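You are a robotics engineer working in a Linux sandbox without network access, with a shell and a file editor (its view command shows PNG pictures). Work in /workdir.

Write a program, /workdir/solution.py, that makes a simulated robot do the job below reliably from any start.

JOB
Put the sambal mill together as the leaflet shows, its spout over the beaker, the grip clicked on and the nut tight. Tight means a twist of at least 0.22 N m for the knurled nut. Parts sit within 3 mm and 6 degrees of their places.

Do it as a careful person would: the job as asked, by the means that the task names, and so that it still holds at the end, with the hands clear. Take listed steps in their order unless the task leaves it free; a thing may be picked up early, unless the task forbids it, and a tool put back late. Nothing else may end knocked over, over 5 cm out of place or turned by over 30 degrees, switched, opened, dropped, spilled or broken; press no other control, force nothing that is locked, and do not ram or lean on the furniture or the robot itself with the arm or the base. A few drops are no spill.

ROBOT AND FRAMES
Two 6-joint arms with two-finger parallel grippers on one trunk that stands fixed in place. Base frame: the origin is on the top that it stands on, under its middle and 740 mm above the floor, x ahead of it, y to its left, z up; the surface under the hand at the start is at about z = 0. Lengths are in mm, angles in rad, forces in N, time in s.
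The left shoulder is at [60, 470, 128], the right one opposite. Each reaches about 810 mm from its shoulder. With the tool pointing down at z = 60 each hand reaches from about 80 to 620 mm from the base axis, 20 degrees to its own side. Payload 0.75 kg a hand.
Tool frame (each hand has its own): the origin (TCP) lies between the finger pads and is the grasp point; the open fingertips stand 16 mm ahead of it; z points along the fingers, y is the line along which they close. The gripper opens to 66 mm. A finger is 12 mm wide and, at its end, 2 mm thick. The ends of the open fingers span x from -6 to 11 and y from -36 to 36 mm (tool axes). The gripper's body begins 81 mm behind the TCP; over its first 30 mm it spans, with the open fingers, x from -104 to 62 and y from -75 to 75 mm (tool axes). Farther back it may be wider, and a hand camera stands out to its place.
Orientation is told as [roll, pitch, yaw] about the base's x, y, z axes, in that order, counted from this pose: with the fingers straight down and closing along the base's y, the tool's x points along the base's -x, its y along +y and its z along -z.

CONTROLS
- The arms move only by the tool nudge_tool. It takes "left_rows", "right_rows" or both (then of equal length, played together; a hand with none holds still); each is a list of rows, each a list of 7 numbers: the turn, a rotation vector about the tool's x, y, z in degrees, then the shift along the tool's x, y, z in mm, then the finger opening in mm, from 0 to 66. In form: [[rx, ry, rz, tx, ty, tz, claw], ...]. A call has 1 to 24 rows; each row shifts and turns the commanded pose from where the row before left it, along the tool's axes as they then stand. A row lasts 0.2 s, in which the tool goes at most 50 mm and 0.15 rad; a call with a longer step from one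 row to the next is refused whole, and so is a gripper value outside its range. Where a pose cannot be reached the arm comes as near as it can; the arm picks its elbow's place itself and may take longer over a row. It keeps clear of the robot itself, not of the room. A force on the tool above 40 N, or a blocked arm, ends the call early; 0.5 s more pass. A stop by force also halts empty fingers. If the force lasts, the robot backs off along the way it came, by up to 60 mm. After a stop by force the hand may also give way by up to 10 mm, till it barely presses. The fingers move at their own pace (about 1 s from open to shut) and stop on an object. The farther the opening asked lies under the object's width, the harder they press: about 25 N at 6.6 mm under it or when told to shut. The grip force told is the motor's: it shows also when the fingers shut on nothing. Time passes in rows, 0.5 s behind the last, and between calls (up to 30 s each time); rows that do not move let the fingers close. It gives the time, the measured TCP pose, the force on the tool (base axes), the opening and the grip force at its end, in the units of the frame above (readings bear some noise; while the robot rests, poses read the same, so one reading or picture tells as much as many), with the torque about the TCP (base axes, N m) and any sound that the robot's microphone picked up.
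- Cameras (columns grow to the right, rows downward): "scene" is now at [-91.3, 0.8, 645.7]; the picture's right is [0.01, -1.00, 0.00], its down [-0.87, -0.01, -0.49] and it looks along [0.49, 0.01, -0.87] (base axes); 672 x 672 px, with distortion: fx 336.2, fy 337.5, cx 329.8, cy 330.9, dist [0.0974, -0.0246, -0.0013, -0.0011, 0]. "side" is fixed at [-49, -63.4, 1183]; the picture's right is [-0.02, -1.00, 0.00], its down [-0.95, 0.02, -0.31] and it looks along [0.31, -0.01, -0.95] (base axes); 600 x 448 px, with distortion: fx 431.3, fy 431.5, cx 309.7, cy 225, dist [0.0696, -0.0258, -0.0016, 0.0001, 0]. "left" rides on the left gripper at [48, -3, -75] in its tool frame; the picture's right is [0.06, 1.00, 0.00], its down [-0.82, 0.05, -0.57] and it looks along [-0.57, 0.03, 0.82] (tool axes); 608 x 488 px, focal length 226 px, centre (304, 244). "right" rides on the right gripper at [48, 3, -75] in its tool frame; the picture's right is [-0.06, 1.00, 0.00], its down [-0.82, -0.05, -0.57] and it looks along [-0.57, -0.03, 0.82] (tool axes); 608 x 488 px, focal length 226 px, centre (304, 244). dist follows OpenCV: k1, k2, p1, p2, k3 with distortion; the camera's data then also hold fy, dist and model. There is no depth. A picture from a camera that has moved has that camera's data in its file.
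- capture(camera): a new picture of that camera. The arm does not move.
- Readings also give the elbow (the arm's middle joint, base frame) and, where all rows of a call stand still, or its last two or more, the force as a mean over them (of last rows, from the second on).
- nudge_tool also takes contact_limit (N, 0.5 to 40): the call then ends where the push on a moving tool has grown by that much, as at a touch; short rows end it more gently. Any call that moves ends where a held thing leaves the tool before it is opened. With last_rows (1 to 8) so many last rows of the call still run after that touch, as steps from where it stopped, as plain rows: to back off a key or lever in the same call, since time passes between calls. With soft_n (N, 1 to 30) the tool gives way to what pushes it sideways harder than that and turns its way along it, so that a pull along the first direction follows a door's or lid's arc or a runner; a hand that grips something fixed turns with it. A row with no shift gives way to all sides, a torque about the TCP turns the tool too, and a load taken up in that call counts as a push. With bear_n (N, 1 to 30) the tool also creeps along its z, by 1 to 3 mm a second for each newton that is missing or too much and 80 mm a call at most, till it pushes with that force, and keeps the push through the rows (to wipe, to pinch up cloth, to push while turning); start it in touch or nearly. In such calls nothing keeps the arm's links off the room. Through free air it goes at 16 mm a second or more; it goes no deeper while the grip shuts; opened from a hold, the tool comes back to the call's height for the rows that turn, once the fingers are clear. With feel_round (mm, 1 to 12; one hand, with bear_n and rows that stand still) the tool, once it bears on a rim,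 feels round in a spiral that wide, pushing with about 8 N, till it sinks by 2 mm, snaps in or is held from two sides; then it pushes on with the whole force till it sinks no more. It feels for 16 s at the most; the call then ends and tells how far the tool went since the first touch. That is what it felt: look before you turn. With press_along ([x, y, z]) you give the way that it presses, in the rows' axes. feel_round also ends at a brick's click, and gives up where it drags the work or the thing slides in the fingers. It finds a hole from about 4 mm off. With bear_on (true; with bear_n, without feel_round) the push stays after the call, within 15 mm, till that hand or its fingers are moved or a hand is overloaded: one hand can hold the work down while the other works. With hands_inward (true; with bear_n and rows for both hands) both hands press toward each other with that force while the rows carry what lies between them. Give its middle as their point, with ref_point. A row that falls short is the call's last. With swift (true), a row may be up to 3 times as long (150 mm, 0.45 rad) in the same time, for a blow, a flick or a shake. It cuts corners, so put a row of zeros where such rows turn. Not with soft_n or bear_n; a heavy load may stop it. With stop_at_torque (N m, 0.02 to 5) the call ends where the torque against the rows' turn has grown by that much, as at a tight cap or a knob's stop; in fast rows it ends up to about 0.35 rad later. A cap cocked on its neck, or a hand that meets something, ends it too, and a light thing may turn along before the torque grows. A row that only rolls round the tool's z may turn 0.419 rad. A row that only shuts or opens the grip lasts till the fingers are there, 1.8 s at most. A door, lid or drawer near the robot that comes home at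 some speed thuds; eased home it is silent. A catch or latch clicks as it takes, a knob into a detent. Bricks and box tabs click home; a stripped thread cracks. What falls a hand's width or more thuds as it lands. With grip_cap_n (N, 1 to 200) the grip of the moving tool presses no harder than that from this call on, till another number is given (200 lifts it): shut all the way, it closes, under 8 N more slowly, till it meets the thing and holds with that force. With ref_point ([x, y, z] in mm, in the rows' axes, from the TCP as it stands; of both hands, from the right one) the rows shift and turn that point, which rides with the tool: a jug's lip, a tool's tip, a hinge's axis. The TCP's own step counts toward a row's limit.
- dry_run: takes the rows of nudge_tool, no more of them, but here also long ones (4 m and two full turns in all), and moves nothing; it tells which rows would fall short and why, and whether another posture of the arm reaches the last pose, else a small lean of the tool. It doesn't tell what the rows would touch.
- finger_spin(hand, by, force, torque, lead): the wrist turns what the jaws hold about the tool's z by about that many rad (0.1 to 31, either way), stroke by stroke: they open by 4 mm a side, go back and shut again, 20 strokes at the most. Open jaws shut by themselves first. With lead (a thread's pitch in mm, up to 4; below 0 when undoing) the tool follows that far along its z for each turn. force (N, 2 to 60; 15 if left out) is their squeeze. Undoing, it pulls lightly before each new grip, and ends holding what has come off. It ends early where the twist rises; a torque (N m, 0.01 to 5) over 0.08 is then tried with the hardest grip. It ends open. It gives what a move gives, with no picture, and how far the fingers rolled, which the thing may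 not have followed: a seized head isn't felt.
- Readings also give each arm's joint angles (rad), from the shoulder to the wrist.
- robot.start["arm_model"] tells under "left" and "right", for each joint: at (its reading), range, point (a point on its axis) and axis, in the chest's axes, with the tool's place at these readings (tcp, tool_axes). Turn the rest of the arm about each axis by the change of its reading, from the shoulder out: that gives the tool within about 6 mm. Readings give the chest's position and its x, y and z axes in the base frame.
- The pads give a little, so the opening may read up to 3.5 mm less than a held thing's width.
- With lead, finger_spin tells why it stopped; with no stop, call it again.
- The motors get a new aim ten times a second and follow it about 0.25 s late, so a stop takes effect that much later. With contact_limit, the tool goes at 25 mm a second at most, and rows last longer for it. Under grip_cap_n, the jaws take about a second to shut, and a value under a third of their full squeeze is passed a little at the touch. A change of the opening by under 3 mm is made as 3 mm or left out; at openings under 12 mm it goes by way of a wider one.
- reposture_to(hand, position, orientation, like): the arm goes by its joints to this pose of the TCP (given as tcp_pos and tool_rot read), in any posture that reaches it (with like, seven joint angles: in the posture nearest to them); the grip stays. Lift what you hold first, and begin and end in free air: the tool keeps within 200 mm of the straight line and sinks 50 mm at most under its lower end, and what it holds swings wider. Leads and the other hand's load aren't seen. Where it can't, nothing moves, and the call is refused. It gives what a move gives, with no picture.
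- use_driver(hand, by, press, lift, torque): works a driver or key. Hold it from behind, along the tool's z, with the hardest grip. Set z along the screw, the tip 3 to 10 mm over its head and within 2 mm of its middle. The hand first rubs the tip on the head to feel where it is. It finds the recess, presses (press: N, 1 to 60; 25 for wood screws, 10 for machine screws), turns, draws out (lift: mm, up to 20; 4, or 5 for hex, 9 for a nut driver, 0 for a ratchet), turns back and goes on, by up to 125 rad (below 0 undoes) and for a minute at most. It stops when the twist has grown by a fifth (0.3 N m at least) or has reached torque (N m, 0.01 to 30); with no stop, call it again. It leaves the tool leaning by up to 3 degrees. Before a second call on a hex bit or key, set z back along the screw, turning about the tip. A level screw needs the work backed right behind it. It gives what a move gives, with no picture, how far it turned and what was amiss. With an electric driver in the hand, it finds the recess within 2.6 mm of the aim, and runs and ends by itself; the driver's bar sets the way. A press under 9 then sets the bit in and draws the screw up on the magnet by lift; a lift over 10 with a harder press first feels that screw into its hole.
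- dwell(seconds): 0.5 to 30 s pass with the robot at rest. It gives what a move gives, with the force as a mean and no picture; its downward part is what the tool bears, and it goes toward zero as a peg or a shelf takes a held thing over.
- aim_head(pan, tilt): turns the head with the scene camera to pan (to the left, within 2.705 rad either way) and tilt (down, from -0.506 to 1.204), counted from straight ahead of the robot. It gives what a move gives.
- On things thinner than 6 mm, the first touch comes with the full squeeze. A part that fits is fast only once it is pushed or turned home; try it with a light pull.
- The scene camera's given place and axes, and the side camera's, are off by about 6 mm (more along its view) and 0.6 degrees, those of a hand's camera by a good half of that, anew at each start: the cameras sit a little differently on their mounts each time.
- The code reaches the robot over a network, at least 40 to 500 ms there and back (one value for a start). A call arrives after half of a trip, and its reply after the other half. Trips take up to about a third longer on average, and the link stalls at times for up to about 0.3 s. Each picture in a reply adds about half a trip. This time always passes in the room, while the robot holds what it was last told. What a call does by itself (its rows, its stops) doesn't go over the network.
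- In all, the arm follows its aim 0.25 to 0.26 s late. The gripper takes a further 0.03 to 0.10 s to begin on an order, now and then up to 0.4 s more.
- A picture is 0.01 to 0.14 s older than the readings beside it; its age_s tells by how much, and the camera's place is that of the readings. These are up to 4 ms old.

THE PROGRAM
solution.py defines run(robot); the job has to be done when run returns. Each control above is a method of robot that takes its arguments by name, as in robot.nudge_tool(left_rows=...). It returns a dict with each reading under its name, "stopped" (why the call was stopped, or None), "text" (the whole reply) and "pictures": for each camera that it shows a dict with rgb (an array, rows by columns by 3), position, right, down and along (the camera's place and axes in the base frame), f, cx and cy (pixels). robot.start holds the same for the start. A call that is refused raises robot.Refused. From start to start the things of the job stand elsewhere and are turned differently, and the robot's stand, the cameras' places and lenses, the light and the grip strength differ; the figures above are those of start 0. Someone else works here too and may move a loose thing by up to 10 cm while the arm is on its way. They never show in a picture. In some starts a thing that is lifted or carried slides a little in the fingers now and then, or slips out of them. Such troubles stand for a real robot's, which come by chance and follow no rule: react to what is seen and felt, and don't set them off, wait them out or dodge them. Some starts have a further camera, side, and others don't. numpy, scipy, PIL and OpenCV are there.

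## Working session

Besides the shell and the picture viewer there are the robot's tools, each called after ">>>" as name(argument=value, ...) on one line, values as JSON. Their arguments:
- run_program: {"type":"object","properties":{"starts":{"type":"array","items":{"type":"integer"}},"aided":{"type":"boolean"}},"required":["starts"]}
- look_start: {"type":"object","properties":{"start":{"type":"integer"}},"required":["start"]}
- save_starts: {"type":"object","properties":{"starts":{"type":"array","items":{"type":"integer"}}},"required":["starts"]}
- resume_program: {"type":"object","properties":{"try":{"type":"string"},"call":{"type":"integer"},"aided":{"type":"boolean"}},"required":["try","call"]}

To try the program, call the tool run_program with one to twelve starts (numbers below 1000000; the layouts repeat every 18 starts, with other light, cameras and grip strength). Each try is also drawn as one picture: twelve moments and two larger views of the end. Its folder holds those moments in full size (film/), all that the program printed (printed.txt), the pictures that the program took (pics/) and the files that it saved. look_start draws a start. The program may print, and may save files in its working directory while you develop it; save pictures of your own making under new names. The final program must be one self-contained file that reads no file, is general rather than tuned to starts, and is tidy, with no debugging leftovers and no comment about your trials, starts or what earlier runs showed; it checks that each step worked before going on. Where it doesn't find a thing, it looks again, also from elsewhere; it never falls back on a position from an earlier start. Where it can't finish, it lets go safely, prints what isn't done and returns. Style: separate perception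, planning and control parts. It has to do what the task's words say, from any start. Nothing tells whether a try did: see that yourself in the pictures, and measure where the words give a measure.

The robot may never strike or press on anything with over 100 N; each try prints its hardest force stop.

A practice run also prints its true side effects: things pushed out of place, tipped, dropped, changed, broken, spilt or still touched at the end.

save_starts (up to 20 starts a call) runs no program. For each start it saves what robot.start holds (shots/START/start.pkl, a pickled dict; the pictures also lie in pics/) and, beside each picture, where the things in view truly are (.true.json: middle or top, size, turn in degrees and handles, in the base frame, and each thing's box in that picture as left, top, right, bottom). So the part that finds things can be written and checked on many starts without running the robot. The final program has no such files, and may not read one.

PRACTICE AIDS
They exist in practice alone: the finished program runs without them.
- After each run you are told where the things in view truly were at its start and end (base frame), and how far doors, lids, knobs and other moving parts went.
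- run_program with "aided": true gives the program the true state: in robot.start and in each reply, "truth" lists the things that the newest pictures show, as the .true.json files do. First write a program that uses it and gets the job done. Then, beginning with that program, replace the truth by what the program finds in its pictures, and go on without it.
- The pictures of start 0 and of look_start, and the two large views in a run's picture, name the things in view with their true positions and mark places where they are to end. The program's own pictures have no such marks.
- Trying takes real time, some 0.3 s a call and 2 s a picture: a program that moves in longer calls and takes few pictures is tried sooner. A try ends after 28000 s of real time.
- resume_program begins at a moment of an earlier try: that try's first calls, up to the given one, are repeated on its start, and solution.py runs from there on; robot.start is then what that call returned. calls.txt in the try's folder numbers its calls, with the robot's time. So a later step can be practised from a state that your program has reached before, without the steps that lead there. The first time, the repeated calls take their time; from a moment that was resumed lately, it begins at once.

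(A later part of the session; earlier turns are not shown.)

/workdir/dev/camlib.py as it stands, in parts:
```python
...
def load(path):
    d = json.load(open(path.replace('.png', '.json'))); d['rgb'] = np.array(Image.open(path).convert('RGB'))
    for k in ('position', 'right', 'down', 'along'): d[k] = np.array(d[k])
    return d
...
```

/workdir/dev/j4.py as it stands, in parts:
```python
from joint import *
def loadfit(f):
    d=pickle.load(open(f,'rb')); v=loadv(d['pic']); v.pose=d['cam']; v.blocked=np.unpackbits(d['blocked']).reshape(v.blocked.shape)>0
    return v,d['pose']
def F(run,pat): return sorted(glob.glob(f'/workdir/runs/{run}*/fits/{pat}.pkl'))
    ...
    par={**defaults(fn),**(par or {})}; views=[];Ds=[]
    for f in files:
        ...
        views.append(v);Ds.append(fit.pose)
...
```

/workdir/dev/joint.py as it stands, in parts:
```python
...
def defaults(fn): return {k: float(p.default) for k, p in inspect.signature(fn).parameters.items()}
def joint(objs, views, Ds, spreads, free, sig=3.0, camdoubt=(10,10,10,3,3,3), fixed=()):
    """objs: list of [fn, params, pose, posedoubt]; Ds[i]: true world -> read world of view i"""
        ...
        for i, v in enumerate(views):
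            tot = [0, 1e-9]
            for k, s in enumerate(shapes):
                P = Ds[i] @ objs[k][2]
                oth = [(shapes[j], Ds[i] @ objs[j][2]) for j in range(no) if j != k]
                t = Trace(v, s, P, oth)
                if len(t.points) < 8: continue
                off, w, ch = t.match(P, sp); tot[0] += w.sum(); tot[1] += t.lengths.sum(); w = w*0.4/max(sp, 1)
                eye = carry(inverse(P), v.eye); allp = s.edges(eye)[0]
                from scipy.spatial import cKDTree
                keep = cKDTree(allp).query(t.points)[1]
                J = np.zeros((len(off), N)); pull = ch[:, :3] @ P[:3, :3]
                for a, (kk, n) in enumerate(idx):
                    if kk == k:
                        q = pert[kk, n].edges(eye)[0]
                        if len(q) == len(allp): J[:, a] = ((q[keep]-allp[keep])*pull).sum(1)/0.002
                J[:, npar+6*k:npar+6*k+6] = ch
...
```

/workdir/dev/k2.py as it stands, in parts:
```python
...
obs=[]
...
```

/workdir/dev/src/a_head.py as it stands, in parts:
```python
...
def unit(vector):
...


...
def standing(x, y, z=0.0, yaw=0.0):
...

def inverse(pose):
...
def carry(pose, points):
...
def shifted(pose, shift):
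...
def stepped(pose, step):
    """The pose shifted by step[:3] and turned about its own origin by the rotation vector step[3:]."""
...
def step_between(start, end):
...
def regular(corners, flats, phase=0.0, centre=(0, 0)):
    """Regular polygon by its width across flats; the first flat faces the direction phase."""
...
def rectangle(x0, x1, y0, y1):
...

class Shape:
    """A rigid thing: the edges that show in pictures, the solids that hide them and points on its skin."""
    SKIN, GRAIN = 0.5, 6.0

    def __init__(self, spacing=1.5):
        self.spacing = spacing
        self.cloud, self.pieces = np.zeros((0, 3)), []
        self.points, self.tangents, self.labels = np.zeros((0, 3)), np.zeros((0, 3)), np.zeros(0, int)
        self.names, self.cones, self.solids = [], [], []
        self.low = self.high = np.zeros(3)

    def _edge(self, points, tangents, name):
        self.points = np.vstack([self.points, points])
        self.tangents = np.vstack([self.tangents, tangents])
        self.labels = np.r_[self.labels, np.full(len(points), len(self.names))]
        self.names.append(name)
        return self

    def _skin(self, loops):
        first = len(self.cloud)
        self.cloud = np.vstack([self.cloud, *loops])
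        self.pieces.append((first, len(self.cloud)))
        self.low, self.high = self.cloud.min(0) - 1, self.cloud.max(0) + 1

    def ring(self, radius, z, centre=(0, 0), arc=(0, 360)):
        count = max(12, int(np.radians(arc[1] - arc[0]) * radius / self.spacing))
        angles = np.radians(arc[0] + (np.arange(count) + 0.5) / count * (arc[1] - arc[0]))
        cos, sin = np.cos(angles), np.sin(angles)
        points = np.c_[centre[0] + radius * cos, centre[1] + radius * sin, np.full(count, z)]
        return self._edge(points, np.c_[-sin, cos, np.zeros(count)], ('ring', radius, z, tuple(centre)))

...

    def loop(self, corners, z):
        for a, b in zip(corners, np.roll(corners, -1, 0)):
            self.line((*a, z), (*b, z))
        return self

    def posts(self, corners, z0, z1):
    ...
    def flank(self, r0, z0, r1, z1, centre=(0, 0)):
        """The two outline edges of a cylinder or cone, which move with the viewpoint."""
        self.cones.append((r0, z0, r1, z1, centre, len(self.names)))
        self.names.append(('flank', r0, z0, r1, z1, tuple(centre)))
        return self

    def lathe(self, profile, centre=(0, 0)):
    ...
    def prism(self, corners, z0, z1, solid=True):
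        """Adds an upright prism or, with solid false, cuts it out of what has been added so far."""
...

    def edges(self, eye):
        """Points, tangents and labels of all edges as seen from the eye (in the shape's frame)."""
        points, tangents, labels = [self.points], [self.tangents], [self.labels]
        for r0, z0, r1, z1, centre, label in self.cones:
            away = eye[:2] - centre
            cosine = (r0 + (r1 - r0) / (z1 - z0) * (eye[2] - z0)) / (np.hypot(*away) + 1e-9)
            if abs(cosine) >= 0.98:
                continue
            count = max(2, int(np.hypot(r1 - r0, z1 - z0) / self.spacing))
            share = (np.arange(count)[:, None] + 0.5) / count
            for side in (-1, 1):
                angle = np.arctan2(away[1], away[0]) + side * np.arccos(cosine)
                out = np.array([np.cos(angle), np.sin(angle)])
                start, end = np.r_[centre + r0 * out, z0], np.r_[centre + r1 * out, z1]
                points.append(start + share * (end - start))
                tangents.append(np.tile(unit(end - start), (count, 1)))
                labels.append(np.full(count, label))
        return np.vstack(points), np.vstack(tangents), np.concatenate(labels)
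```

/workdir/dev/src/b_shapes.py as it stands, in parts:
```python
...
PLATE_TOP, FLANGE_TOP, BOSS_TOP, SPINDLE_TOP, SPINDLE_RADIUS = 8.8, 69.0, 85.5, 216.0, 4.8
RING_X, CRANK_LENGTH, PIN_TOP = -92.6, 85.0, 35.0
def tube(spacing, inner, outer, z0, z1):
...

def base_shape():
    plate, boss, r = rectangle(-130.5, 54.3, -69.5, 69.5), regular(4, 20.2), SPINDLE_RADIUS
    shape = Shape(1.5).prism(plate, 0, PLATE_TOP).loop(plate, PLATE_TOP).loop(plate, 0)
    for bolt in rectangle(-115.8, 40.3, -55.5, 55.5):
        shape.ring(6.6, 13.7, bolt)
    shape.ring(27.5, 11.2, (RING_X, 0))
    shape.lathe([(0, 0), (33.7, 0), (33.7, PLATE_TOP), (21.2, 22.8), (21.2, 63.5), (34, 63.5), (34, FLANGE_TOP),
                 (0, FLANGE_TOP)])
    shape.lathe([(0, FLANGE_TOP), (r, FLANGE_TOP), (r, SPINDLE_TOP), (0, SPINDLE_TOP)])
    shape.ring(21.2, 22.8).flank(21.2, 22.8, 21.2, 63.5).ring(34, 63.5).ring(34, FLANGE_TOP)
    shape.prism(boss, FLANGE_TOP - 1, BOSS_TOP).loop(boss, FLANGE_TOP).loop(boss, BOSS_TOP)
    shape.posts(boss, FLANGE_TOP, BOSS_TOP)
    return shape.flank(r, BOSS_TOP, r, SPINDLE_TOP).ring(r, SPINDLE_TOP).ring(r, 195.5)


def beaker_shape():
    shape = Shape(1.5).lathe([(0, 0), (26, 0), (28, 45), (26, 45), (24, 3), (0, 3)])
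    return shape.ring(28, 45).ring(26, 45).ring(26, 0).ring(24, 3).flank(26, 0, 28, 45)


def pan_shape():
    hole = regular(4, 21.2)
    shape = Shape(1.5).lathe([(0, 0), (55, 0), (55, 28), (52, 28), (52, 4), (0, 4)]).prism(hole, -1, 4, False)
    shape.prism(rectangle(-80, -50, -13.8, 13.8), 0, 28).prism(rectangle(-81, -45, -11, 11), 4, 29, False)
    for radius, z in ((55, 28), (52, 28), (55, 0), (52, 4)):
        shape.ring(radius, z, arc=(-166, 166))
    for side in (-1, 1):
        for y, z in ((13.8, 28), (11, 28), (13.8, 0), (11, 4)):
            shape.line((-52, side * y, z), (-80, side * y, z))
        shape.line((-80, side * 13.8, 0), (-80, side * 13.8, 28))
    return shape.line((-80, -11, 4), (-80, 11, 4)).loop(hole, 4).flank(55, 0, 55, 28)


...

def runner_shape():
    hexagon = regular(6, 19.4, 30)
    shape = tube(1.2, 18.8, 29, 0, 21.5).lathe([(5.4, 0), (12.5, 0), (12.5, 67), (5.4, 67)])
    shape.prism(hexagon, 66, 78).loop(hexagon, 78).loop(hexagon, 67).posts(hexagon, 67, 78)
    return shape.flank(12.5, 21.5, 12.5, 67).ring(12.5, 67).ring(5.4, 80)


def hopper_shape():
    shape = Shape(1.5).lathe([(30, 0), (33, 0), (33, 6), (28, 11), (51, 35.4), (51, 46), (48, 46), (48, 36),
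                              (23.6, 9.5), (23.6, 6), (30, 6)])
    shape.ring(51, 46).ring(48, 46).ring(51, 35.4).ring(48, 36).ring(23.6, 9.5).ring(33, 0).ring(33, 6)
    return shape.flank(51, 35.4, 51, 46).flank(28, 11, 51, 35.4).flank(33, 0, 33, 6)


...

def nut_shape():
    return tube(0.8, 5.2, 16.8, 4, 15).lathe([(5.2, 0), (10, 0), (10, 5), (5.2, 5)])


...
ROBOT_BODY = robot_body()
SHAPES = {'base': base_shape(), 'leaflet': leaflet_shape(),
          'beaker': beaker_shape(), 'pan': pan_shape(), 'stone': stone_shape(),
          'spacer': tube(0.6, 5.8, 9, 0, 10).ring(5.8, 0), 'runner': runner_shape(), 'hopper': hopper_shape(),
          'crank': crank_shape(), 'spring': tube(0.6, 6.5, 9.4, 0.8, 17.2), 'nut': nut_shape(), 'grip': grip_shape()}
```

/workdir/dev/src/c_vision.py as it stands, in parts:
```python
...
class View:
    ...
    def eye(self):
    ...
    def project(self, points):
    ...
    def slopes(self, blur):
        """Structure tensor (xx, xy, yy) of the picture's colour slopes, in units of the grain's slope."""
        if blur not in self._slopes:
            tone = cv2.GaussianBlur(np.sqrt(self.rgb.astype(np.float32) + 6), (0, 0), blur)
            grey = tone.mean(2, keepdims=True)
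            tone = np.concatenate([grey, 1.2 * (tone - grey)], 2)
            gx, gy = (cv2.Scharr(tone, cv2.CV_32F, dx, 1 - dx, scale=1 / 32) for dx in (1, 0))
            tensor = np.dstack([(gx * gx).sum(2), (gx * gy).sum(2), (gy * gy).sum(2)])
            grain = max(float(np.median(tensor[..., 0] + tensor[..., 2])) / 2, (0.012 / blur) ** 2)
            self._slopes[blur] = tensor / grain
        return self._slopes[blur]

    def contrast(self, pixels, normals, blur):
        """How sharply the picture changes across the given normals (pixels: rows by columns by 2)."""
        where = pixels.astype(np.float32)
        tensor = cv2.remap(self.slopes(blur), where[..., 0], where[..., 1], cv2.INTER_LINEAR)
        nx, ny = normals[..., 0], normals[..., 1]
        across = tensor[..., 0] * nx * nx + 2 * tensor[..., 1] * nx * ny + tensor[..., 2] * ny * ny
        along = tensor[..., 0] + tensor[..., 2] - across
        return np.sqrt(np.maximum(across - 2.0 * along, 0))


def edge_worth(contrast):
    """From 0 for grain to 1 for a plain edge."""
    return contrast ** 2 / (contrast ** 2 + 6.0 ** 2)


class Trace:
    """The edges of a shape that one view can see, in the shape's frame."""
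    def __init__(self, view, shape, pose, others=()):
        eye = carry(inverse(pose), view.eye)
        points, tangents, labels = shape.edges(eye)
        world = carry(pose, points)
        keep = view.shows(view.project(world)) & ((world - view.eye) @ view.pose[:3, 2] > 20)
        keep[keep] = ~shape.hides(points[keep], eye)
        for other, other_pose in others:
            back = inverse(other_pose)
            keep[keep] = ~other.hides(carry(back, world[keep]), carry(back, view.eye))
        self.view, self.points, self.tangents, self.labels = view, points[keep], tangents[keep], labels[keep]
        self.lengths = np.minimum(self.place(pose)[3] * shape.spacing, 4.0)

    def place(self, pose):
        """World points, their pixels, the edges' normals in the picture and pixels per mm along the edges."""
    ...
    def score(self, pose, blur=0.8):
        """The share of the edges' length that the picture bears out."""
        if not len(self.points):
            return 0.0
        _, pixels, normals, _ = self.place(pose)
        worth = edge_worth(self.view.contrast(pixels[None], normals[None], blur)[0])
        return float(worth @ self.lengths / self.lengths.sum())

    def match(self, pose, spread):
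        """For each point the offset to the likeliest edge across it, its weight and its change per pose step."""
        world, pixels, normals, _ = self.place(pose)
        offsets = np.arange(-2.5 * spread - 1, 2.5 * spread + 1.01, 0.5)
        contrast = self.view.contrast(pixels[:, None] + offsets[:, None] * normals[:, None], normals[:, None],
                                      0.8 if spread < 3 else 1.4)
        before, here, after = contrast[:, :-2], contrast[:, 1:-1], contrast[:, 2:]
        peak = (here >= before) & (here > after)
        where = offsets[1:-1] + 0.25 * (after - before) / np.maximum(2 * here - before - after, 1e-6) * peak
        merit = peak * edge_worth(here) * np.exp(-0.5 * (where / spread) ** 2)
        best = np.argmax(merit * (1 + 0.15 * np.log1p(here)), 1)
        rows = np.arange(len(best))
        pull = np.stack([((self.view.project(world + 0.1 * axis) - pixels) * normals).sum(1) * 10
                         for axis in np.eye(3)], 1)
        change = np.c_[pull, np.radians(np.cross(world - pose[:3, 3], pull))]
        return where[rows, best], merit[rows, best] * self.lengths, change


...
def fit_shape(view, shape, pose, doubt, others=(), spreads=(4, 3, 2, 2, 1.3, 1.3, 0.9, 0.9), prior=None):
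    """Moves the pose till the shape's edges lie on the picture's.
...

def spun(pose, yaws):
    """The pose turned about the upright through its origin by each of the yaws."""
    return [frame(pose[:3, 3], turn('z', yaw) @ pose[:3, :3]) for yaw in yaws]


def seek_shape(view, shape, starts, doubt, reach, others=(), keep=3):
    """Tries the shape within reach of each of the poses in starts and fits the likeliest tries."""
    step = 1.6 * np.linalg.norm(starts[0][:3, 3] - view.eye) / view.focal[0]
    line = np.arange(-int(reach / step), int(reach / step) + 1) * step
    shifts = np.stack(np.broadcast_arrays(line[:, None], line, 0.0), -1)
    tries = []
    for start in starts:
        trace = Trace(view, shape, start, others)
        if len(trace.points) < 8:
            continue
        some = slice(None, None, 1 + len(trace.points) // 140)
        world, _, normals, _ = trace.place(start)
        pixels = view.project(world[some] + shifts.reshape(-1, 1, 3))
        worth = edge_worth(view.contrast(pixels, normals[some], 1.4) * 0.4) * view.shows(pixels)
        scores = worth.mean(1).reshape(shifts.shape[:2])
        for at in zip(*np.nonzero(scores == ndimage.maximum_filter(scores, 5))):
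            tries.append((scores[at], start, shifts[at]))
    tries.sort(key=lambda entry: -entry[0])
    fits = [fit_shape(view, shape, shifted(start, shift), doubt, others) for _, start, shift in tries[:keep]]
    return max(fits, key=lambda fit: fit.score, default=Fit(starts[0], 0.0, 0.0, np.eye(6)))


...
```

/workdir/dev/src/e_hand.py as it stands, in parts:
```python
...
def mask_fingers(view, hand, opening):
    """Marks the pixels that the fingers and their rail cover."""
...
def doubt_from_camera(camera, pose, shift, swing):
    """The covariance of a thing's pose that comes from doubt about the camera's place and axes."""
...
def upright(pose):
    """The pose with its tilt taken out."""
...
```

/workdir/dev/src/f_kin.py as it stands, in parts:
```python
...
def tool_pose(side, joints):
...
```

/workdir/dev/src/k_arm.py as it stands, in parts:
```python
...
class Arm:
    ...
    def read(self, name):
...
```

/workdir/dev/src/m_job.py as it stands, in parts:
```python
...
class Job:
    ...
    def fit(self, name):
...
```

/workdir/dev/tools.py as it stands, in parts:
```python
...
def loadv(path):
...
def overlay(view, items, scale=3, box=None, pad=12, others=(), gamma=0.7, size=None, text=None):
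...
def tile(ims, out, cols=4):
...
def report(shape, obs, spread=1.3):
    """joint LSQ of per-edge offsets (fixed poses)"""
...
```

View /workdir/v/a.png

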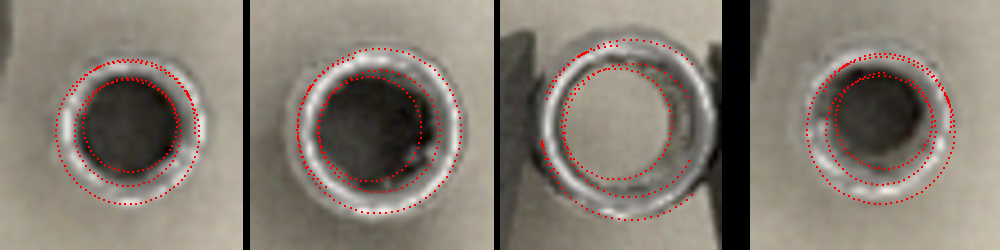

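```bash
cd /workdir/dev; cp -r src src_ctx3; python - <<'E'
import re
p='src/a_head.py'; s=open(p).read()
s=s.replace('''        self.points, self.tangents, self.labels = np.zeros((0, 3)), np.zeros((0, 3)), np.zeros(0, int)
        self.names, self.cones, self.solids = [], [], []
''','''        self.fixed, self.cones, self.solids = [], [], []
        self.names = []  # DEV
''')
a=s.index('    def _edge('); b=s.index('    def _skin(')
s=s[:a]+'''    def _edge(self, points, tangents, signed=False, label=0):
        count = len(points)
        return Edges(points, tangents, np.full(count, self.spacing), np.ones(count), np.full(count, signed),
                     np.full(count, label))

'''+s[b:]
a=s.index('    def ring('); b=s.index('    def loop(')
s=s[:a]+'''    def ring(self, radius, z, centre=(0, 0), arc=(0, 360), bright=0):
        """A circular edge; bright tells whether, seen from above, it is brighter inside (1) or outside (-1)."""
        count = max(12, int(np.radians(arc[1] - arc[0]) * radius / self.spacing))
        angles = np.radians(arc[0] + (np.arange(count) + 0.5) / count * (arc[1] - arc[0]))
        cos, sin = np.cos(angles), np.sin(angles)
        points = np.c_[centre[0] + radius * cos, centre[1] + radius * sin, np.full(count, z)]
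        self.fixed.append(self._edge(points, np.c_[-sin, cos, np.zeros(count)] * (bright or 1), bool(bright), len(self.names)))
        self.names.append(('ring', radius, z, tuple(centre)))  # DEV
        return self

    def line(self, start, end):
        self.fixed.append(self._straight(np.array(start, float), np.array(end, float), len(self.names)))
        self.names.append(('line', tuple(start), tuple(end)))  # DEV
        return self

    def _straight(self, start, end, label=0):
        count = max(2, int(np.linalg.norm(end - start) / self.spacing))
        share = (np.arange(count)[:, None] + 0.5) / count
        return self._edge(start + share * (end - start), np.tile(unit(end - start), (count, 1)), False, label)

'''+s[b:]
s=s.replace('''        self.names.append(('flank', r0, z0, r1, z1, tuple(centre)))
''','''        self.names.append(('flank', r0, z0, r1, z1, tuple(centre)))  # DEV
''')
a=s.index('    def edges(self, eye)')
s=s[:a]+'''    def edges(self, eye):
        """All edges as seen from the eye (in the shape's frame)."""
        edges = list(self.fixed)
        for r0, z0, r1, z1, centre, label in self.cones:
            away = eye[:2] - centre
            cosine = (r0 + (r1 - r0) / (z1 - z0) * (eye[2] - z0)) / (np.hypot(*away) + 1e-9)
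            for side in (-1, 1) if abs(cosine) < 0.98 else ():
                angle = np.arctan2(away[1], away[0]) + side * np.arccos(cosine)
                out = np.array([np.cos(angle), np.sin(angle)])
                edges.append(self._straight(np.r_[centre + r0 * out, z0], np.r_[centre + r1 * out, z1], label))
        return joined(edges)


class Group:
    """Shapes that stand fixed to each other, each as (shape, pose, weight of its edges)."""

    def __init__(self, members):
        self.members = members

    def hides(self, points, eye):
        hidden = np.zeros(len(points), bool)
        for shape, pose, _ in self.members:
            back = inverse(pose)
            hidden[~hidden] = shape.hides(carry(back, points[~hidden]), carry(back, eye))
        return hidden

    def edges(self, eye):
        edges = [(shape.edges(carry(inverse(pose), eye)), pose, weight) for shape, pose, weight in self.members if weight]
        return joined([own._replace(points=carry(pose, own.points), tangents=own.tangents @ pose[:3, :3].T,
                                    weights=own.weights * weight) for own, pose, weight in edges])
'''
s=s.replace('''class Shape:
''','''class Edges(NamedTuple):
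    """Points on edges, each with its tangent, the length that it stands for, its weight and whether the picture
    must be brighter on the tangent's left."""
    points: np.ndarray
    tangents: np.ndarray
    spans: np.ndarray
    weights: np.ndarray
    signed: np.ndarray
    labels: np.ndarray  # DEV


def joined(edges):
    return Edges(*map(np.concatenate, zip(*edges)))


class Shape:
''')
open(p,'w').write(s)

p='src/c_vision.py'; s=open(p).read()
s=s.replace('''"""Structure tensor (xx, xy, yy) of the picture's colour slopes, in units of the grain's slope."""''','''"""Structure tensor (xx, xy, yy) of the colour slopes in units of the grain's slope, and the grey slopes."""''')
s=s.replace("self._slopes[blur] = tensor / grain","self._slopes[blur] = tensor / grain, np.dstack([gx[..., 0], gy[..., 0]])")
a=s.index('    def contrast('); b=s.index('def edge_worth')
s=s[:a]+'''    def contrast(self, pixels, normals, signed, blur):
        """How sharply the picture changes across the given normals (pixels: rows by columns by 2)."""
        where = pixels.astype(np.float32)
        tensor, grey = (cv2.remap(layer, where[..., 0], where[..., 1], cv2.INTER_LINEAR) for layer in self.slopes(blur))
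        nx, ny = normals[..., 0], normals[..., 1]
        across = tensor[..., 0] * nx * nx + 2 * tensor[..., 1] * nx * ny + tensor[..., 2] * ny * ny
        along = tensor[..., 0] + tensor[..., 2] - across
        return np.sqrt(np.maximum(across - 2.0 * along, 0)) * ~(signed & ((grey * normals).sum(-1) < 0))


'''+s[b:]
s=s.replace('''        points, tangents, labels = shape.edges(eye)
        world = carry(pose, points)''','''        edges = shape.edges(eye)
        world = carry(pose, edges.points)''').replace("shape.hides(points[keep], eye)","shape.hides(edges.points[keep], eye)")
s=s.replace('''        self.view, self.points, self.tangents, self.labels = view, points[keep], tangents[keep], labels[keep]
        self.lengths = np.minimum(self.place(pose)[3] * shape.spacing, 4.0)
''','''        self.view, self.points, self.tangents, self.signed = view, edges.points[keep], edges.tangents[keep], edges.signed[keep]
        self.lengths = np.minimum(self.place(pose)[3] * edges.spans[keep], 4.0) * edges.weights[keep]
        self.labels = edges.labels[keep]  # DEV
''')
s=s.replace("self.view.contrast(pixels[None], normals[None], blur)","self.view.contrast(pixels[None], normals[None], self.signed, blur)")
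s=s.replace("normals[:, None],\n                                      0.8 if spread < 3 else 1.4)","normals[:, None],\n                                      self.signed[:, None], 0.8 if spread < 3 else 1.4)")
s=s.replace("view.contrast(pixels, normals[some], 1.4)","view.contrast(pixels, normals[some], trace.signed[some], 1.4)")
s=s.replace('''def spun(pose, yaws):''','''def probe_shape(view, shape, pose, scatter, doubt, others=(), prior=None, tries=300, keep=4):
    """Tries poses scattered (by this covariance) round the given one and fits the likeliest ones closely."""
    trace = Trace(view, shape, pose, others)
    steps = np.random.default_rng(0).multivariate_normal(np.zeros(6), scatter, tries, method='eigh')
    starts = sorted((stepped(pose, step) for step in steps), key=lambda start: -trace.score(start, 1.1))
    prior = pose if prior is None else prior
    fits = [fit_shape(view, shape, start, doubt, others, (1.5, 1.2, 0.9), prior) for start in [pose] + starts[:keep]]
    return fit_shape(view, shape, max(fits, key=lambda fit: fit.score).pose, doubt, others, (1.2, 0.9, 0.9), prior)


def spun(pose, yaws):''')
open(p,'w').write(s)

p='src/b_shapes.py'; s=open(p).read()
a=s.index('def base_shape'); b=s.index('def pan_shape')
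s=s[:a]+'''def base_shape():
    plate, boss = rectangle(-130.5, 54.3, -69.5, 69.5), regular(4, 20.2)
    shape = Shape(1.5).prism(plate, 0, PLATE_TOP).loop(plate, PLATE_TOP).loop(plate, 0)
    for bolt in rectangle(-115.8, 40.3, -55.5, 55.5):
        shape.ring(6.6, 13.7, bolt)
    shape.ring(27.5, 11.2, (RING_X, 0))
    shape.lathe([(0, 0), (33.7, 0), (33.7, PLATE_TOP), (21.2, 22.8), (21.2, 63.5), (34, 63.5), (34, FLANGE_TOP),
                 (0, FLANGE_TOP)])
    shape.ring(21.2, 22.8).flank(21.2, 22.8, 21.2, 63.5).ring(34, 63.5).ring(34, FLANGE_TOP)
    shape.prism(boss, FLANGE_TOP - 1, BOSS_TOP).loop(boss, FLANGE_TOP).loop(boss, BOSS_TOP)
    return shape.posts(boss, FLANGE_TOP, BOSS_TOP)


def spindle_shape():
    r = SPINDLE_RADIUS
    shape = Shape(1.0).lathe([(0, BOSS_TOP - 2), (r, BOSS_TOP - 2), (r, SPINDLE_TOP), (0, SPINDLE_TOP)])
    return shape.flank(r, BOSS_TOP, r, SPINDLE_TOP - 1).ring(4.5, SPINDLE_TOP)


def beaker_shape():
    shape = Shape(1.5).lathe([(0, 0), (25, 0), (28, 45), (26, 45), (23, 2), (0, 2)])
    return shape.ring(28, 45).ring(26, 45).ring(25, 0).ring(23, 2).flank(25, 0, 28, 45)


'''+s[b:]
a=s.index('def runner_shape'); b=s.index('def hopper_shape')
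s=s[:a]+'''def runner_shape():
    hexagon = regular(6, 18, 30)
    shape = tube(1.2, 19, 29, 0, 21).lathe([(5.5, 0), (12.5, 0), (12.5, 66), (5.5, 66)])
    shape.prism(hexagon, 65, 79).loop(hexagon, 79).loop(regular(6, 15.9, 30), 80).posts(hexagon, 66, 79)
    return shape.flank(12.5, 21, 12.5, 66).ring(12.5, 66).ring(5.5, 80)


'''+s[b:]
s=s.replace('''def nut_shape():''','''def spring_shape():
    shape = Shape(0.6).lathe([(5.9, 0), (8.4, 0), (8.4, 17.2), (5.9, 17.2)])
    return shape.ring(8.1, 16.8, bright=1).ring(6.1, 16.8, bright=-1).ring(5.8, 1.3).flank(8.4, 1, 8.4, 16)


def nut_shape():''')
s=s.replace("'spring': tube(0.6, 6.5, 9.4, 0.8, 17.2)","'spring': spring_shape()").replace("SHAPES = {'base': base_shape(), ","SHAPES = {'base': base_shape(), 'spindle': spindle_shape(), ")
open(p,'w').write(s)
E
cat > j6.py <<'E'
from j4 import *
ims=[];obs=[]; s=SHAPES['spring']
for f in F('018','*spring')+F('016','*spring'):
    v,p=loadfit(f); p=upright(p); fits=[]
    for dx in np.arange(-3,3.1,1):
        for dy in np.arange(-3,3.1,1):
            fits.append(fit_shape(v,s,shifted(p,(dx,dy,0)),(3,3,1,.6,.6,1),spreads=(1.3,1,.9,.9)))
    fits.sort(key=lambda f:-f.score); u=[]
    for g in fits:
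        if all(np.linalg.norm(g.pose[:2,3]-h.pose[:2,3])>.7 for h in u): u.append(g)
    g=seek_shape(v,s,[p],(8,8,2.5,.6,.6,6),10)
    print([(round(g.score,2),(g.pose[:3,3]-p[:3,3]).round(1)) for g in u[:3]+[g]])
    ims.append(overlay(v,[(s,g.pose)],size=250,pad=8)); obs.append((v,u[0].pose,()))
report(s,obs)
tile(ims,'/workdir/v/a.png',5)
E
python j6.py; python - <<'E'
import pickle
d=pickle.load(open('/workdir/runs/018_start0/data.pkl','rb')); print(d[0].keys(), d[0]['pic'])
E
cat k2.py | head -40
```

```text
[(0.72, array([-0.5, -2. ,  0.5])), (0.67, array([-0. , -0.9,  0.1])), (0.65, array([-1.1, -1.4,  0.3])), (0.72, array([-0.4, -2.1,  1.9]))]
[(0.85, array([-0.4, -0.3,  1.4])), (0.8, array([ 0.3, -0.4,  0.6])), (0.71, array([0.5, 0.4, 0.7])), (0.84, array([ 0.2, -0.2,  3.2]))]
[(0.6, array([0.7, 0. , 1.4])), (0.56, array([-0.1, -0.2,  0.1])), (0.44, array([ 0.3, -1.1,  0.7])), (0.59, array([0.7, 0. , 2.7]))]
[(0.67, array([-0.1, -3.8,  0.4])), (0.62, array([ 0.6, -3.4,  0.5])), (0.56, array([-1.1, -3. , -0.1])), (0.68, array([ 0.2, -4. ,  2.2]))]
['ring',8.1,16.8,[0,0]] d [ 0.04 -0.14] q 0.58 L 321
['ring',6.1,16.8,[0,0]] d [ 0.17 -0.08] q 0.75 L 265
['ring',5.8,1.3,[0,0]] d [0.28 0.33] q 0.64 L 222
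dict_keys(['side', 'tag', 'read', 'aim', 'mount', 'told', 'cam', 'base', 'pic', 'width', 'hand']) /workdir/runs/018_start0/pics/031_right.png
from tools import *
D=pickle.load(open('../runs/018_start0/data.pkl','rb'))
def grav(side,q):
    e,w,p=arm_points(side,q); ax=turn('z',q[0])@[0,1,0]; s=SHOULDERS[side]; g=np.array([0,0,-9.8e-3]); c=(w+p[:3,3])/2
    m=[((s+e)/2,.8),((e+w)/2,.8),(c,.8)]; fa=unit(w-e); a4=about_z_then_y(q[0],q[1]+q[2])@about_z_then_y(q[3],0)@[0,1,0]
    t=lambda o,a,ms: sum(np.cross(x-o,g*k)@a for x,k in ms)
    return np.array([0,t(s,ax,m),t(e,ax,m[1:]),t(e,fa,m[2:]),t(w,a4,m[2:]),0])
obs=[]
for d in D:
    if d['base'] is None: continue
    v=loadv(d['pic']); v.pose=d['cam']; mask_fingers(v,d['hand'],d['width'])
    f=fit_shape(v,SHAPES['base'],d['base'],doubt_from_camera(v.pose,d['base'],8,3),spreads=(2,1.3,1,1,.9,.9))
    obs.append(dict(d,seen=inverse(f.pose)@v.pose,g=grav(d['side'],d['read']),lag=d['aim']-d['read'],score=f.score))
print(len(obs),len(D),np.round([o['score'] for o in obs],2).min())
def solve(use,show=False):
    pri=np.r_[10,10,2,np.tile(np.r_[np.full(6,2.),np.full(6,.3 if 'g' in use else 1e-4),np.full(6,1 if 'b' in use else 1e-4),np.repeat([3,.5],3) if 'm' in use else np.full(6,1e-4),np.repeat([3,.5],3) if 's' in use else np.full(6,1e-4)],2)]
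    def res(x,raw=False):
        x=x*pri; B=standing(342+x[0],30+x[1],0,x[2]); out=[]
        for o in obs:
            p=x[3:33] if o['side']=='left' else x[33:]; lag=o['lag']-np.array([0,.14,-.45,0,.15,0])
            T=tool_pose(o['side'],o['read']+p[:6]+p[6:12]*o['g']+p[12:18]*lag)@stepped(o['mount'],p[18:24])
            T=frame(SHOULDERS[o['side']]+p[24:27],from_rotvec(p[27:30]))@shifted(T,-SHOULDERS[o['side']])
            out.append(step_between(T,B@o['seen']))
        out=np.array(out)
        return out if raw else np.r_[(out/np.repeat([.6,.12],3)).ravel(),x/pri]
    r=least_squares(res,np.zeros(63),max_nfev=5); E=res(r.x,True); x=r.x*pri
    print(use,'rms',E.std(0),'base',x[:3])
    if show:
        print(x[3:33].reshape(5,6)); print(x[33:].reshape(5,6))
        for o,e in zip(obs,E):
            if o['tag']=='near' and o['side']=='right': print(e,o['lag'])
for u in ('','m','g','b','s','mg'): solve(u)
solve('mgb',True)
```

View /workdir/v/a.png

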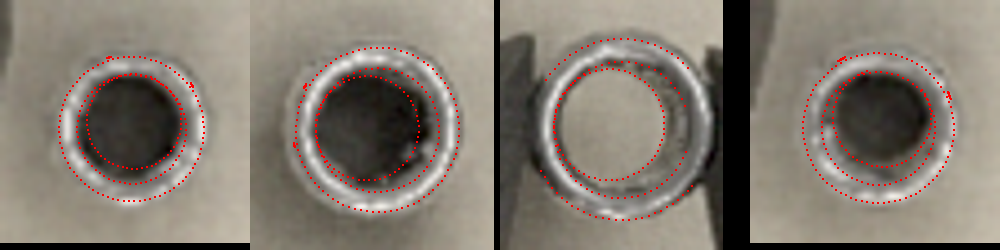

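```bash
cd /workdir/dev; sed -i 's/shape.ring(8.1, 16.8, bright=1).ring(6.1, 16.8, bright=-1).ring(5.8, 1.3)/shape.ring(8.25, 16.8, bright=1).ring(6.3, 16.8, bright=-1).ring(6.1, 1.3)/; s/lathe(\[(5.9, 0), (8.4, 0), (8.4, 17.2), (5.9, 17.2)\])/lathe([(6.1, 0), (8.5, 0), (8.5, 17.2), (6.1, 17.2)])/; s/flank(8.4, 1, 8.4, 16)/flank(8.5, 1, 8.5, 16)/' src/b_shapes.py
cat > k3.py <<'E'
from tools import *
D=pickle.load(open('../runs/018_start0/data.pkl','rb')); I=np.eye(4); rng=np.random.default_rng(0)
body=Group([(SHAPES['base'],I,1),(SHAPES['spindle'],I,0)]); whole=Group([(SHAPES['base'],I,1),(SHAPES['spindle'],I,2)])
obs=[];t0=time.time()
for d in D:
    if d['base'] is None: continue
    v=loadv(d['pic']); v.pose=d['cam']; mask_fingers(v,d['hand'],d['width'])
    doubt=doubt_from_camera(v.pose,d['base'],10,2.5); P=stepped(d['base'],rng.multivariate_normal(np.zeros(6),doubt*.5))
    f1=seek_shape(v,body,spun(P,(-5,0,5)),doubt,70,keep=6); f1=fit_shape(v,body,f1.pose,doubt,(),(1.3,1,.9),P)
    f=probe_shape(v,whole,f1.pose,f1.covariance*16,doubt,prior=P)
    tip=np.array([0,0,216.]); L=np.c_[np.eye(3),np.radians(np.cross(np.eye(3),f.pose[:3,:3]@tip)).T]
    obs.append(dict(d,view=v,pose=f.pose,seen=inverse(f.pose)@v.pose,score=f.score,s1=f1.score,mv=carry(f.pose,tip)-carry(f1.pose,tip),old=carry(f.pose,tip)-carry(d['base'],tip),sd1=np.sqrt(np.diag(L@f1.covariance@L.T)),sd=np.sqrt(np.diag(L@f.covariance@L.T))))
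print(len(obs),time.time()-t0)
pri=np.r_[10,10,2,np.tile(np.r_[np.full(6,2.),np.repeat([3,.5],3)],2)]
def res(x,raw=False):
    x=x*pri; B=standing(342+x[0],30+x[1],0,x[2]); out=[]
    for o in obs:
        p=x[3:15] if o['side']=='left' else x[15:]
        T=tool_pose(o['side'],o['read']+p[:6])@stepped(o['mount'],p[6:]*M); S=T@inverse(o['seen'])
        out.append(np.r_[carry(S,tip)-carry(B,tip),step_between(B,S)[3:]])
    out=np.array(out)
    return out if raw else np.r_[(out/np.repeat([.6,.15],3)).ravel(),x/pri]
for M in (0,1):
    r=least_squares(res,np.zeros(27),max_nfev=8,loss='soft_l1'); E=res(r.x,True); print(E.std(0),r.x*pri)
for o,e in list(zip(obs,E))[::2]: print(o['tag'][0],o['side'][0],'%.2f %.2f'%(o['s1'],o['score']),o['mv'].round(1),o['sd1'].round(1),o['sd'].round(1),e[:3].round(1))
report(SHAPES['spindle'],[(o['view'],o['pose'],[(SHAPES['base'],o['pose'])]) for o in obs])
report(SHAPES['base'],[(o['view'],o['pose'],[(SHAPES['spindle'],o['pose'])]) for o in obs])
pickle.dump([(o['pic'],o['cam'],o['pose']) for o in obs],open('/workdir/v/k3.pkl','wb'))
ims=[]
for o in obs[10:20]+obs[35:45]:
    c=o['view'].project(carry(o['pose'],tip)).astype(int); ims.append(overlay(o['view'],[(SHAPES['spindle'],o['pose'])],box=(*(c-25),*(c+25)),size=200))
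tile(ims,'/workdir/v/a.png',7)
E
OMP_NUM_THREADS=1 python k3.py
```

```text
50 44.67145919799805
[0.7  1.15 0.71 0.11 0.18 0.09] [-5.08 -0.62 -0.08 -0.16 -0.14 -0.2   0.06  0.92 -0.12  0.   -0.   -0.   -0.    0.   -0.   -0.61 -0.1   0.02  1.29  1.71  2.82  0.    0.    0.    0.    0.    0.  ]
[0.5  0.68 0.72 0.12 0.17 0.08] [-3.43 -0.02  0.2   0.01 -0.06 -0.16  0.09  0.76 -0.18  0.51  0.03 -0.51  0.    0.04 -0.01 -0.82 -0.11  0.19  1.31  1.49  2.11  0.98 -0.39  0.01  0.11  0.09  0.14]
w r 0.74 0.71 [-1.3 -1.5  0.1] [0.7 0.7 0.5] [0.2 0.2 0.5] [ 0.2  0.2 -0.9]
w r 0.79 0.77 [-1.1 -1.9 -0.4] [1.1 0.9 0.7] [0.6 0.3 0.7] [ 0.   0.6 -2.5]
w r 0.78 0.76 [-0.3 -0.2 -0.3] [0.9 0.9 0.8] [0.2 0.8 0.7] [-1.3  2.2 -1.3]
w r 0.78 0.72 [-2.4 -0.6  0.1] [1.  0.9 0.8] [0.4 0.8 0.7] [-0.2  2.  -1.6]
w r 0.82 0.81 [-0.9  0.4  0. ] [0.9 0.7 0.4] [0.6 0.4 0.4] [-0.2  0.4 -1.3]
w r 0.80 0.79 [ 0.2 -0.5 -0.5] [0.6 0.6 0.6] [0.1 0.3 0.4] [-0.3 -0.5  0.8]
w r 0.80 0.76 [-1.4 -0.9 -0.1] [0.7 0.7 0.6] [0.2 0.4 0.5] [-0.5 -0.7  0.5]
n r 0.76 0.77 [ 1.3 -0.6 -0.7] [0.7 0.7 0.6] [0.2 0.1 0.5] [ 0.1 -0.   0.2]
n r 0.76 0.78 [ 1.4 -0.3 -0.8] [0.6 0.7 0.5] [0.2 0.1 0.5] [-0.2 -0.1  0.3]
n r 0.76 0.75 [ 1.3 -0.7 -0.6] [0.7 0.8 0.6] [0.2 0.1 0.5] [ 0.5 -0.5  0.1]
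n r 0.76 0.76 [ 1.1 -0.4 -0.7] [0.6 0.7 0.5] [0.2 0.1 0.5] [ 0.1 -0.4  0.1]
n r 0.77 0.78 [ 1.6 -0.9 -0.9] [0.7 0.7 0.6] [0.2 0.1 0.5] [ 0.2 -0.4 -0. ]
n r 0.77 0.77 [ 1.4  0.1 -0.8] [0.6 0.7 0.5] [0.2 0.1 0.5] [-0.2 -0.5 -0.1]
w l 0.70 0.70 [ 0.3  0.7 -0.4] [1.  1.  0.9] [0.2 0.4 0.8] [-0.1 -0.2  0.2]
w l 0.71 0.68 [ 2.  -0.1 -1.4] [0.9 1.  1. ] [0.3 0.5 0.8] [-0.4 -1.   0.5]
w l 0.72 0.71 [ 0.6 -0.7  0.1] [0.9 0.8 0.5] [0.8 0.2 0.4] [ 0.9 -0.4 -1.4]
w l 0.73 0.71 [-0.2  0.3  0. ] [0.9 0.8 0.4] [0.8 0.3 0.4] [ 0.2 -0.4 -0.4]
w l 0.71 0.62 [-1.  -0.6  0.3] [0.8 0.7 0.5] [0.3 0.5 0.5] [ 1.  -0.8 -0.6]
w l 0.72 0.70 [-1.1 -0.8  0.1] [0.9 0.8 0.6] [0.5 0.3 0.6] [ 0.5 -0.3 -1. ]
w l 0.66 0.63 [-1.3 -0.5  0.2] [0.8 0.8 0.6] [0.2 0.2 0.5] [ 0.1 -0.4 -0.9]
n l 0.66 0.68 [ 2.1 -1.  -1.2] [0.7 0.8 0.6] [0.2 0.1 0.5] [-0.4 -0.2 -0.3]
n l 0.68 0.69 [-0.4 -0.3  0.1] [0.8 0.8 0.5] [0.2 0.2 0.5] [ 0.4 -0.3 -0.5]
n l 0.66 0.68 [ 0.8  0.7 -0.7] [0.7 0.8 0.6] [0.1 0.2 0.5] [-0.  -0.7 -0.1]
n l 0.64 0.63 [ 0.7 -1.9 -0.2] [0.8 0.8 0.6] [0.2 0.2 0.6] [ 0.5 -0.3 -0.4]
n l 0.68 0.68 [ 0.6 -0.1 -0.3] [0.9 0.9 0.7] [0.2 0.2 0.6] [-0.4  0.2  0. ]
['flank',4.8,85.5,4.8,215.0,[0,0]] d [-0.08 -0.  ] q 0.67 L 3874
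['ring',4.5,216.0,[0,0]] d [-0.22 -0.15] q 0.72 L 1884
['line',[-130.5,-69.5,8.8],[54.3,-69.5,8.8]] d [ 0.29 -0.07] q 0.89 L 5749
['line',[54.3,-69.5,8.8],[54.3,69.5,8.8]] d [ 0.35 -1.42] q 0.93 L 3901
['line',[54.3,69.5,8.8],[-130.5,69.5,8.8]] d [ 0.4  -1.01] q 0.91 L 5605
['line',[-130.5,69.5,8.8],[-130.5,-69.5,8.8]] d [ 0.26 -1.87] q 0.89 L 3213
['line',[-130.5,-69.5,0.0],[54.3,-69.5,0.0]] d [ 0.02 -0.53] q 0.94 L 1294
['line',[54.3,-69.5,0.0],[54.3,69.5,0.0]] d [0.15 0.17] q 0.88 L 328
['line',[54.3,69.5,0.0],[-130.5,69.5,0.0]] d [0.03 1.04] q 0.91 L 1265
['line',[-130.5,69.5,0.0],[-130.5,-69.5,0.0]] d [-0.08  2.65] q 0.89 L 779
['ring',6.6,13.7,[-115.8,-55.5]] d [-0.19  0.14] q 0.94 L 1306
['ring',6.6,13.7,[40.3,-55.5]] d [-0.11 -0.23] q 0.92 L 1245
['ring',6.6,13.7,[40.3,55.5]] d [-0.1   0.06] q 0.90 L 1237
['ring',6.6,13.7,[-115.8,55.5]] d [-0.19  0.43] q 0.94 L 1136
['ring',27.5,11.2,[-92.6,0.0]] d [0.02 1.76] q 0.52 L 5061
['ring',21.2,22.8,[0,0]] d [-0.13 -0.12] q 0.32 L 405
['ring',34,63.5,[0,0]] d [-0.42  2.59] q 0.45 L 2511
['ring',34,69.0,[0,0]] d [-0.19 -0.53] q 0.35 L 7559
['line',[10.1,10.1,69.0],[-10.1,10.1,69.0]] d [-0.69 -0.01] q 0.53 L 212
['line',[-10.1,10.1,69.0],[-10.1,-10.1,69.0]] d [-0.58 -0.2 ] q 0.60 L 279
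['line',[-10.1,-10.1,69.0],[10.1,-10.1,69.0]] d [-0.54 -0.34] q 0.70 L 300
['line',[10.1,-10.1,69.0],[10.1,10.1,69.0]] d [-0.14  0.22] q 0.82 L 412
['line',[10.1,10.1,85.5],[-10.1,10.1,85.5]] d [ 0.01 -0.37] q 0.83 L 639
['line',[-10.1,10.1,85.5],[-10.1,-10.1,85.5]] d [-0.29 -0.98] q 0.77 L 532
['line',[-10.1,-10.1,85.5],[10.1,-10.1,85.5]] d [-0.17 -0.15] q 0.83 L 665
['line',[10.1,-10.1,85.5],[10.1,10.1,85.5]] d [-0.    0.89] q 0.87 L 652
['line',[10.1,10.1,69.0],[10.1,10.1,85.5]] d [ 0.07 -0.43] q 0.50 L 105
['line',[-10.1,10.1,69.0],[-10.1,10.1,85.5]] d [0.1  0.43] q 0.33 L 126
['line',[-10.1,-10.1,69.0],[-10.1,-10.1,85.5]] d [-0.1  -0.25] q 0.34 L 136
['line',[10.1,-10.1,69.0],[10.1,-10.1,85.5]] d [0.08 0.39] q 0.48 L 109
```

View /workdir/v/a.png

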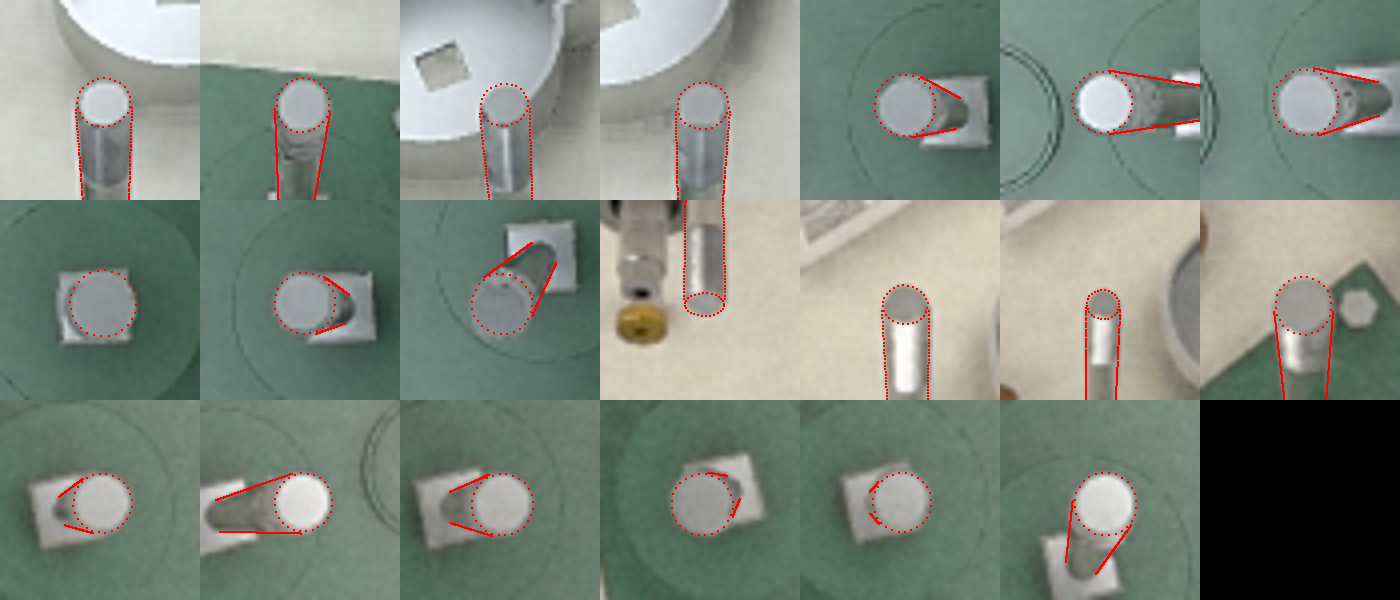

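```bash
cd /workdir/dev; sed -i 's/allp = s.edges(eye)\[0\]/allp = s.edges(eye)[0]/' joint.py; cat > j7.py <<'E'
from j4 import *
D=pickle.load(open('../runs/018_start0/data.pkl','rb')); K=pickle.load(open('/workdir/v/k3.pkl','rb'))
def base(X0=-130.5,X1=54.5,Y=70,H=8,BX0=-115.8,BX1=40.3,BY=55.5,BZ=13.7,BR=6.45,RX=-92.6,RI=27.5,RO=30,RZ=12,CR=21.2,CZ=22.8,FR=34,F0=63.5,F1=69,SQ=20,BT=85.5,R=4.75,TOP=216,RT=4.3):
    plate, boss = rectangle(X0,X1,-Y,Y), regular(4,SQ)
    s=Shape(1.5).prism(plate,0,H).loop(plate,H).loop(plate,0)
    for b in rectangle(BX0,BX1,-BY,BY): s.ring(BR,BZ,b)
    s.ring(RI,RZ,(RX,0)).ring(RO,RZ,(RX,0))
    s.lathe([(0,0),(33.7,0),(33.7,H),(CR,CZ),(CR,F0),(FR,F0),(FR,F1),(0,F1)]).lathe([(0,F1),(R,F1),(R,TOP),(0,TOP)])
    s.ring(CR,CZ).flank(CR,CZ,CR,F0).ring(FR,F0).ring(FR,F1).prism(boss,F1-1,BT).loop(boss,F1).loop(boss,BT).posts(boss,F1,BT)
    return s.flank(R,BT,R,TOP-1).ring(RT,TOP)
views=[];Ds=[]
for d,(pic,cam,pose) in zip(D,K):
    v=loadv(pic); v.pose=cam; mask_fingers(v,d['hand'],d['width']); views.append(v); Ds.append(pose)
par=defaults(base); objs=[[base,par,np.eye(4),(.001,)*6]]
joint(objs,views,Ds,(1.5,1.3,1,1,.8,.8,.8),[0],fixed=('Y',),camdoubt=(3,3,3,1,1,1))
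tip=np.array([0,0,par['TOP']]); pri=np.r_[10,10,2,np.tile(np.r_[np.full(6,2.),np.repeat([3,.5],3)],2),.02,3]
def res(x,raw=False):
    x=x*pri; B=standing(342+x[0],30+x[1],x[28],x[2]); out=[]
    for o,v,P in zip(D,views,Ds):
        p=x[3:15] if o['side']=='left' else x[15:27]; seen=inverse(P)@v.pose; seen[:3,3]*=1+x[27]
        T=tool_pose(o['side'],o['read']+p[:6])@stepped(o['mount'],p[6:]*M); S=T@inverse(seen)
        out.append(np.r_[carry(S,tip)-carry(B,tip),step_between(B,S)[3:]])
    out=np.array(out)
    return out if raw else np.r_[(out/np.repeat([.6,.15],3)).ravel(),x/pri]
for M in (0,1):
    r=least_squares(res,np.zeros(29),max_nfev=8,loss='soft_l1'); E=res(r.x,True); print(E.std(0),r.x*pri,(r.x*pri)[27]*100)
E
OMP_NUM_THREADS=1 python j7.py
```

```text
base X0=-130.0,X1=55.0,H=0.0,BX0=-114.7,BX1=40.1,BY=54.9,BZ=8.4,BR=6.4,RX=-91.4,RI=28.9,RO=28.9,RZ=2.1,CR=22.0,CZ=19.4?,FR=33.4,F0=63.4,F1=63.7,SQ=19.8,BT=80.4,R=4.7,TOP=211.1,RT=4.1 | pose [-0. -0.  0.] [ 0. -0. -0.]
scores [0.68 0.72 0.71 0.71 0.73 0.72 0.71 0.72 0.73 0.73 0.73 0.73 0.74 0.73 0.72 0.71 0.73 0.73 0.73 0.72 0.73 0.74 0.73 0.73 0.73 0.61 0.66 0.67 0.65 0.66 0.66 0.63 0.63
 0.65 0.62 0.65 0.64 0.61 0.62 0.65 0.65 0.64 0.66 0.65 0.66 0.65 0.63 0.65 0.67 0.65]
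[1.27 0.85 0.98 0.41 0.35 0.13] [-1.76 -0.08  0.2   0.08  0.17  0.13  0.22  0.43  0.01  0.   -0.   -0.    0.   -0.    0.   -0.84  0.24  0.37  1.39  1.18  2.19  0.   -0.   -0.   -0.   -0.    0.    0.01
  0.14] 0.8134170857693687
[0.87 0.8  0.76 0.35 0.35 0.13] [-1.93  0.04  0.21  0.11  0.14  0.15  0.23  0.48  0.04  0.    0.26  0.43  0.02  0.07 -0.   -0.88  0.21  0.42  1.31  1.17  2.02  0.36 -0.37  0.22  0.1   0.1   0.14  0.01
  0.1 ] 0.793984172852961
```

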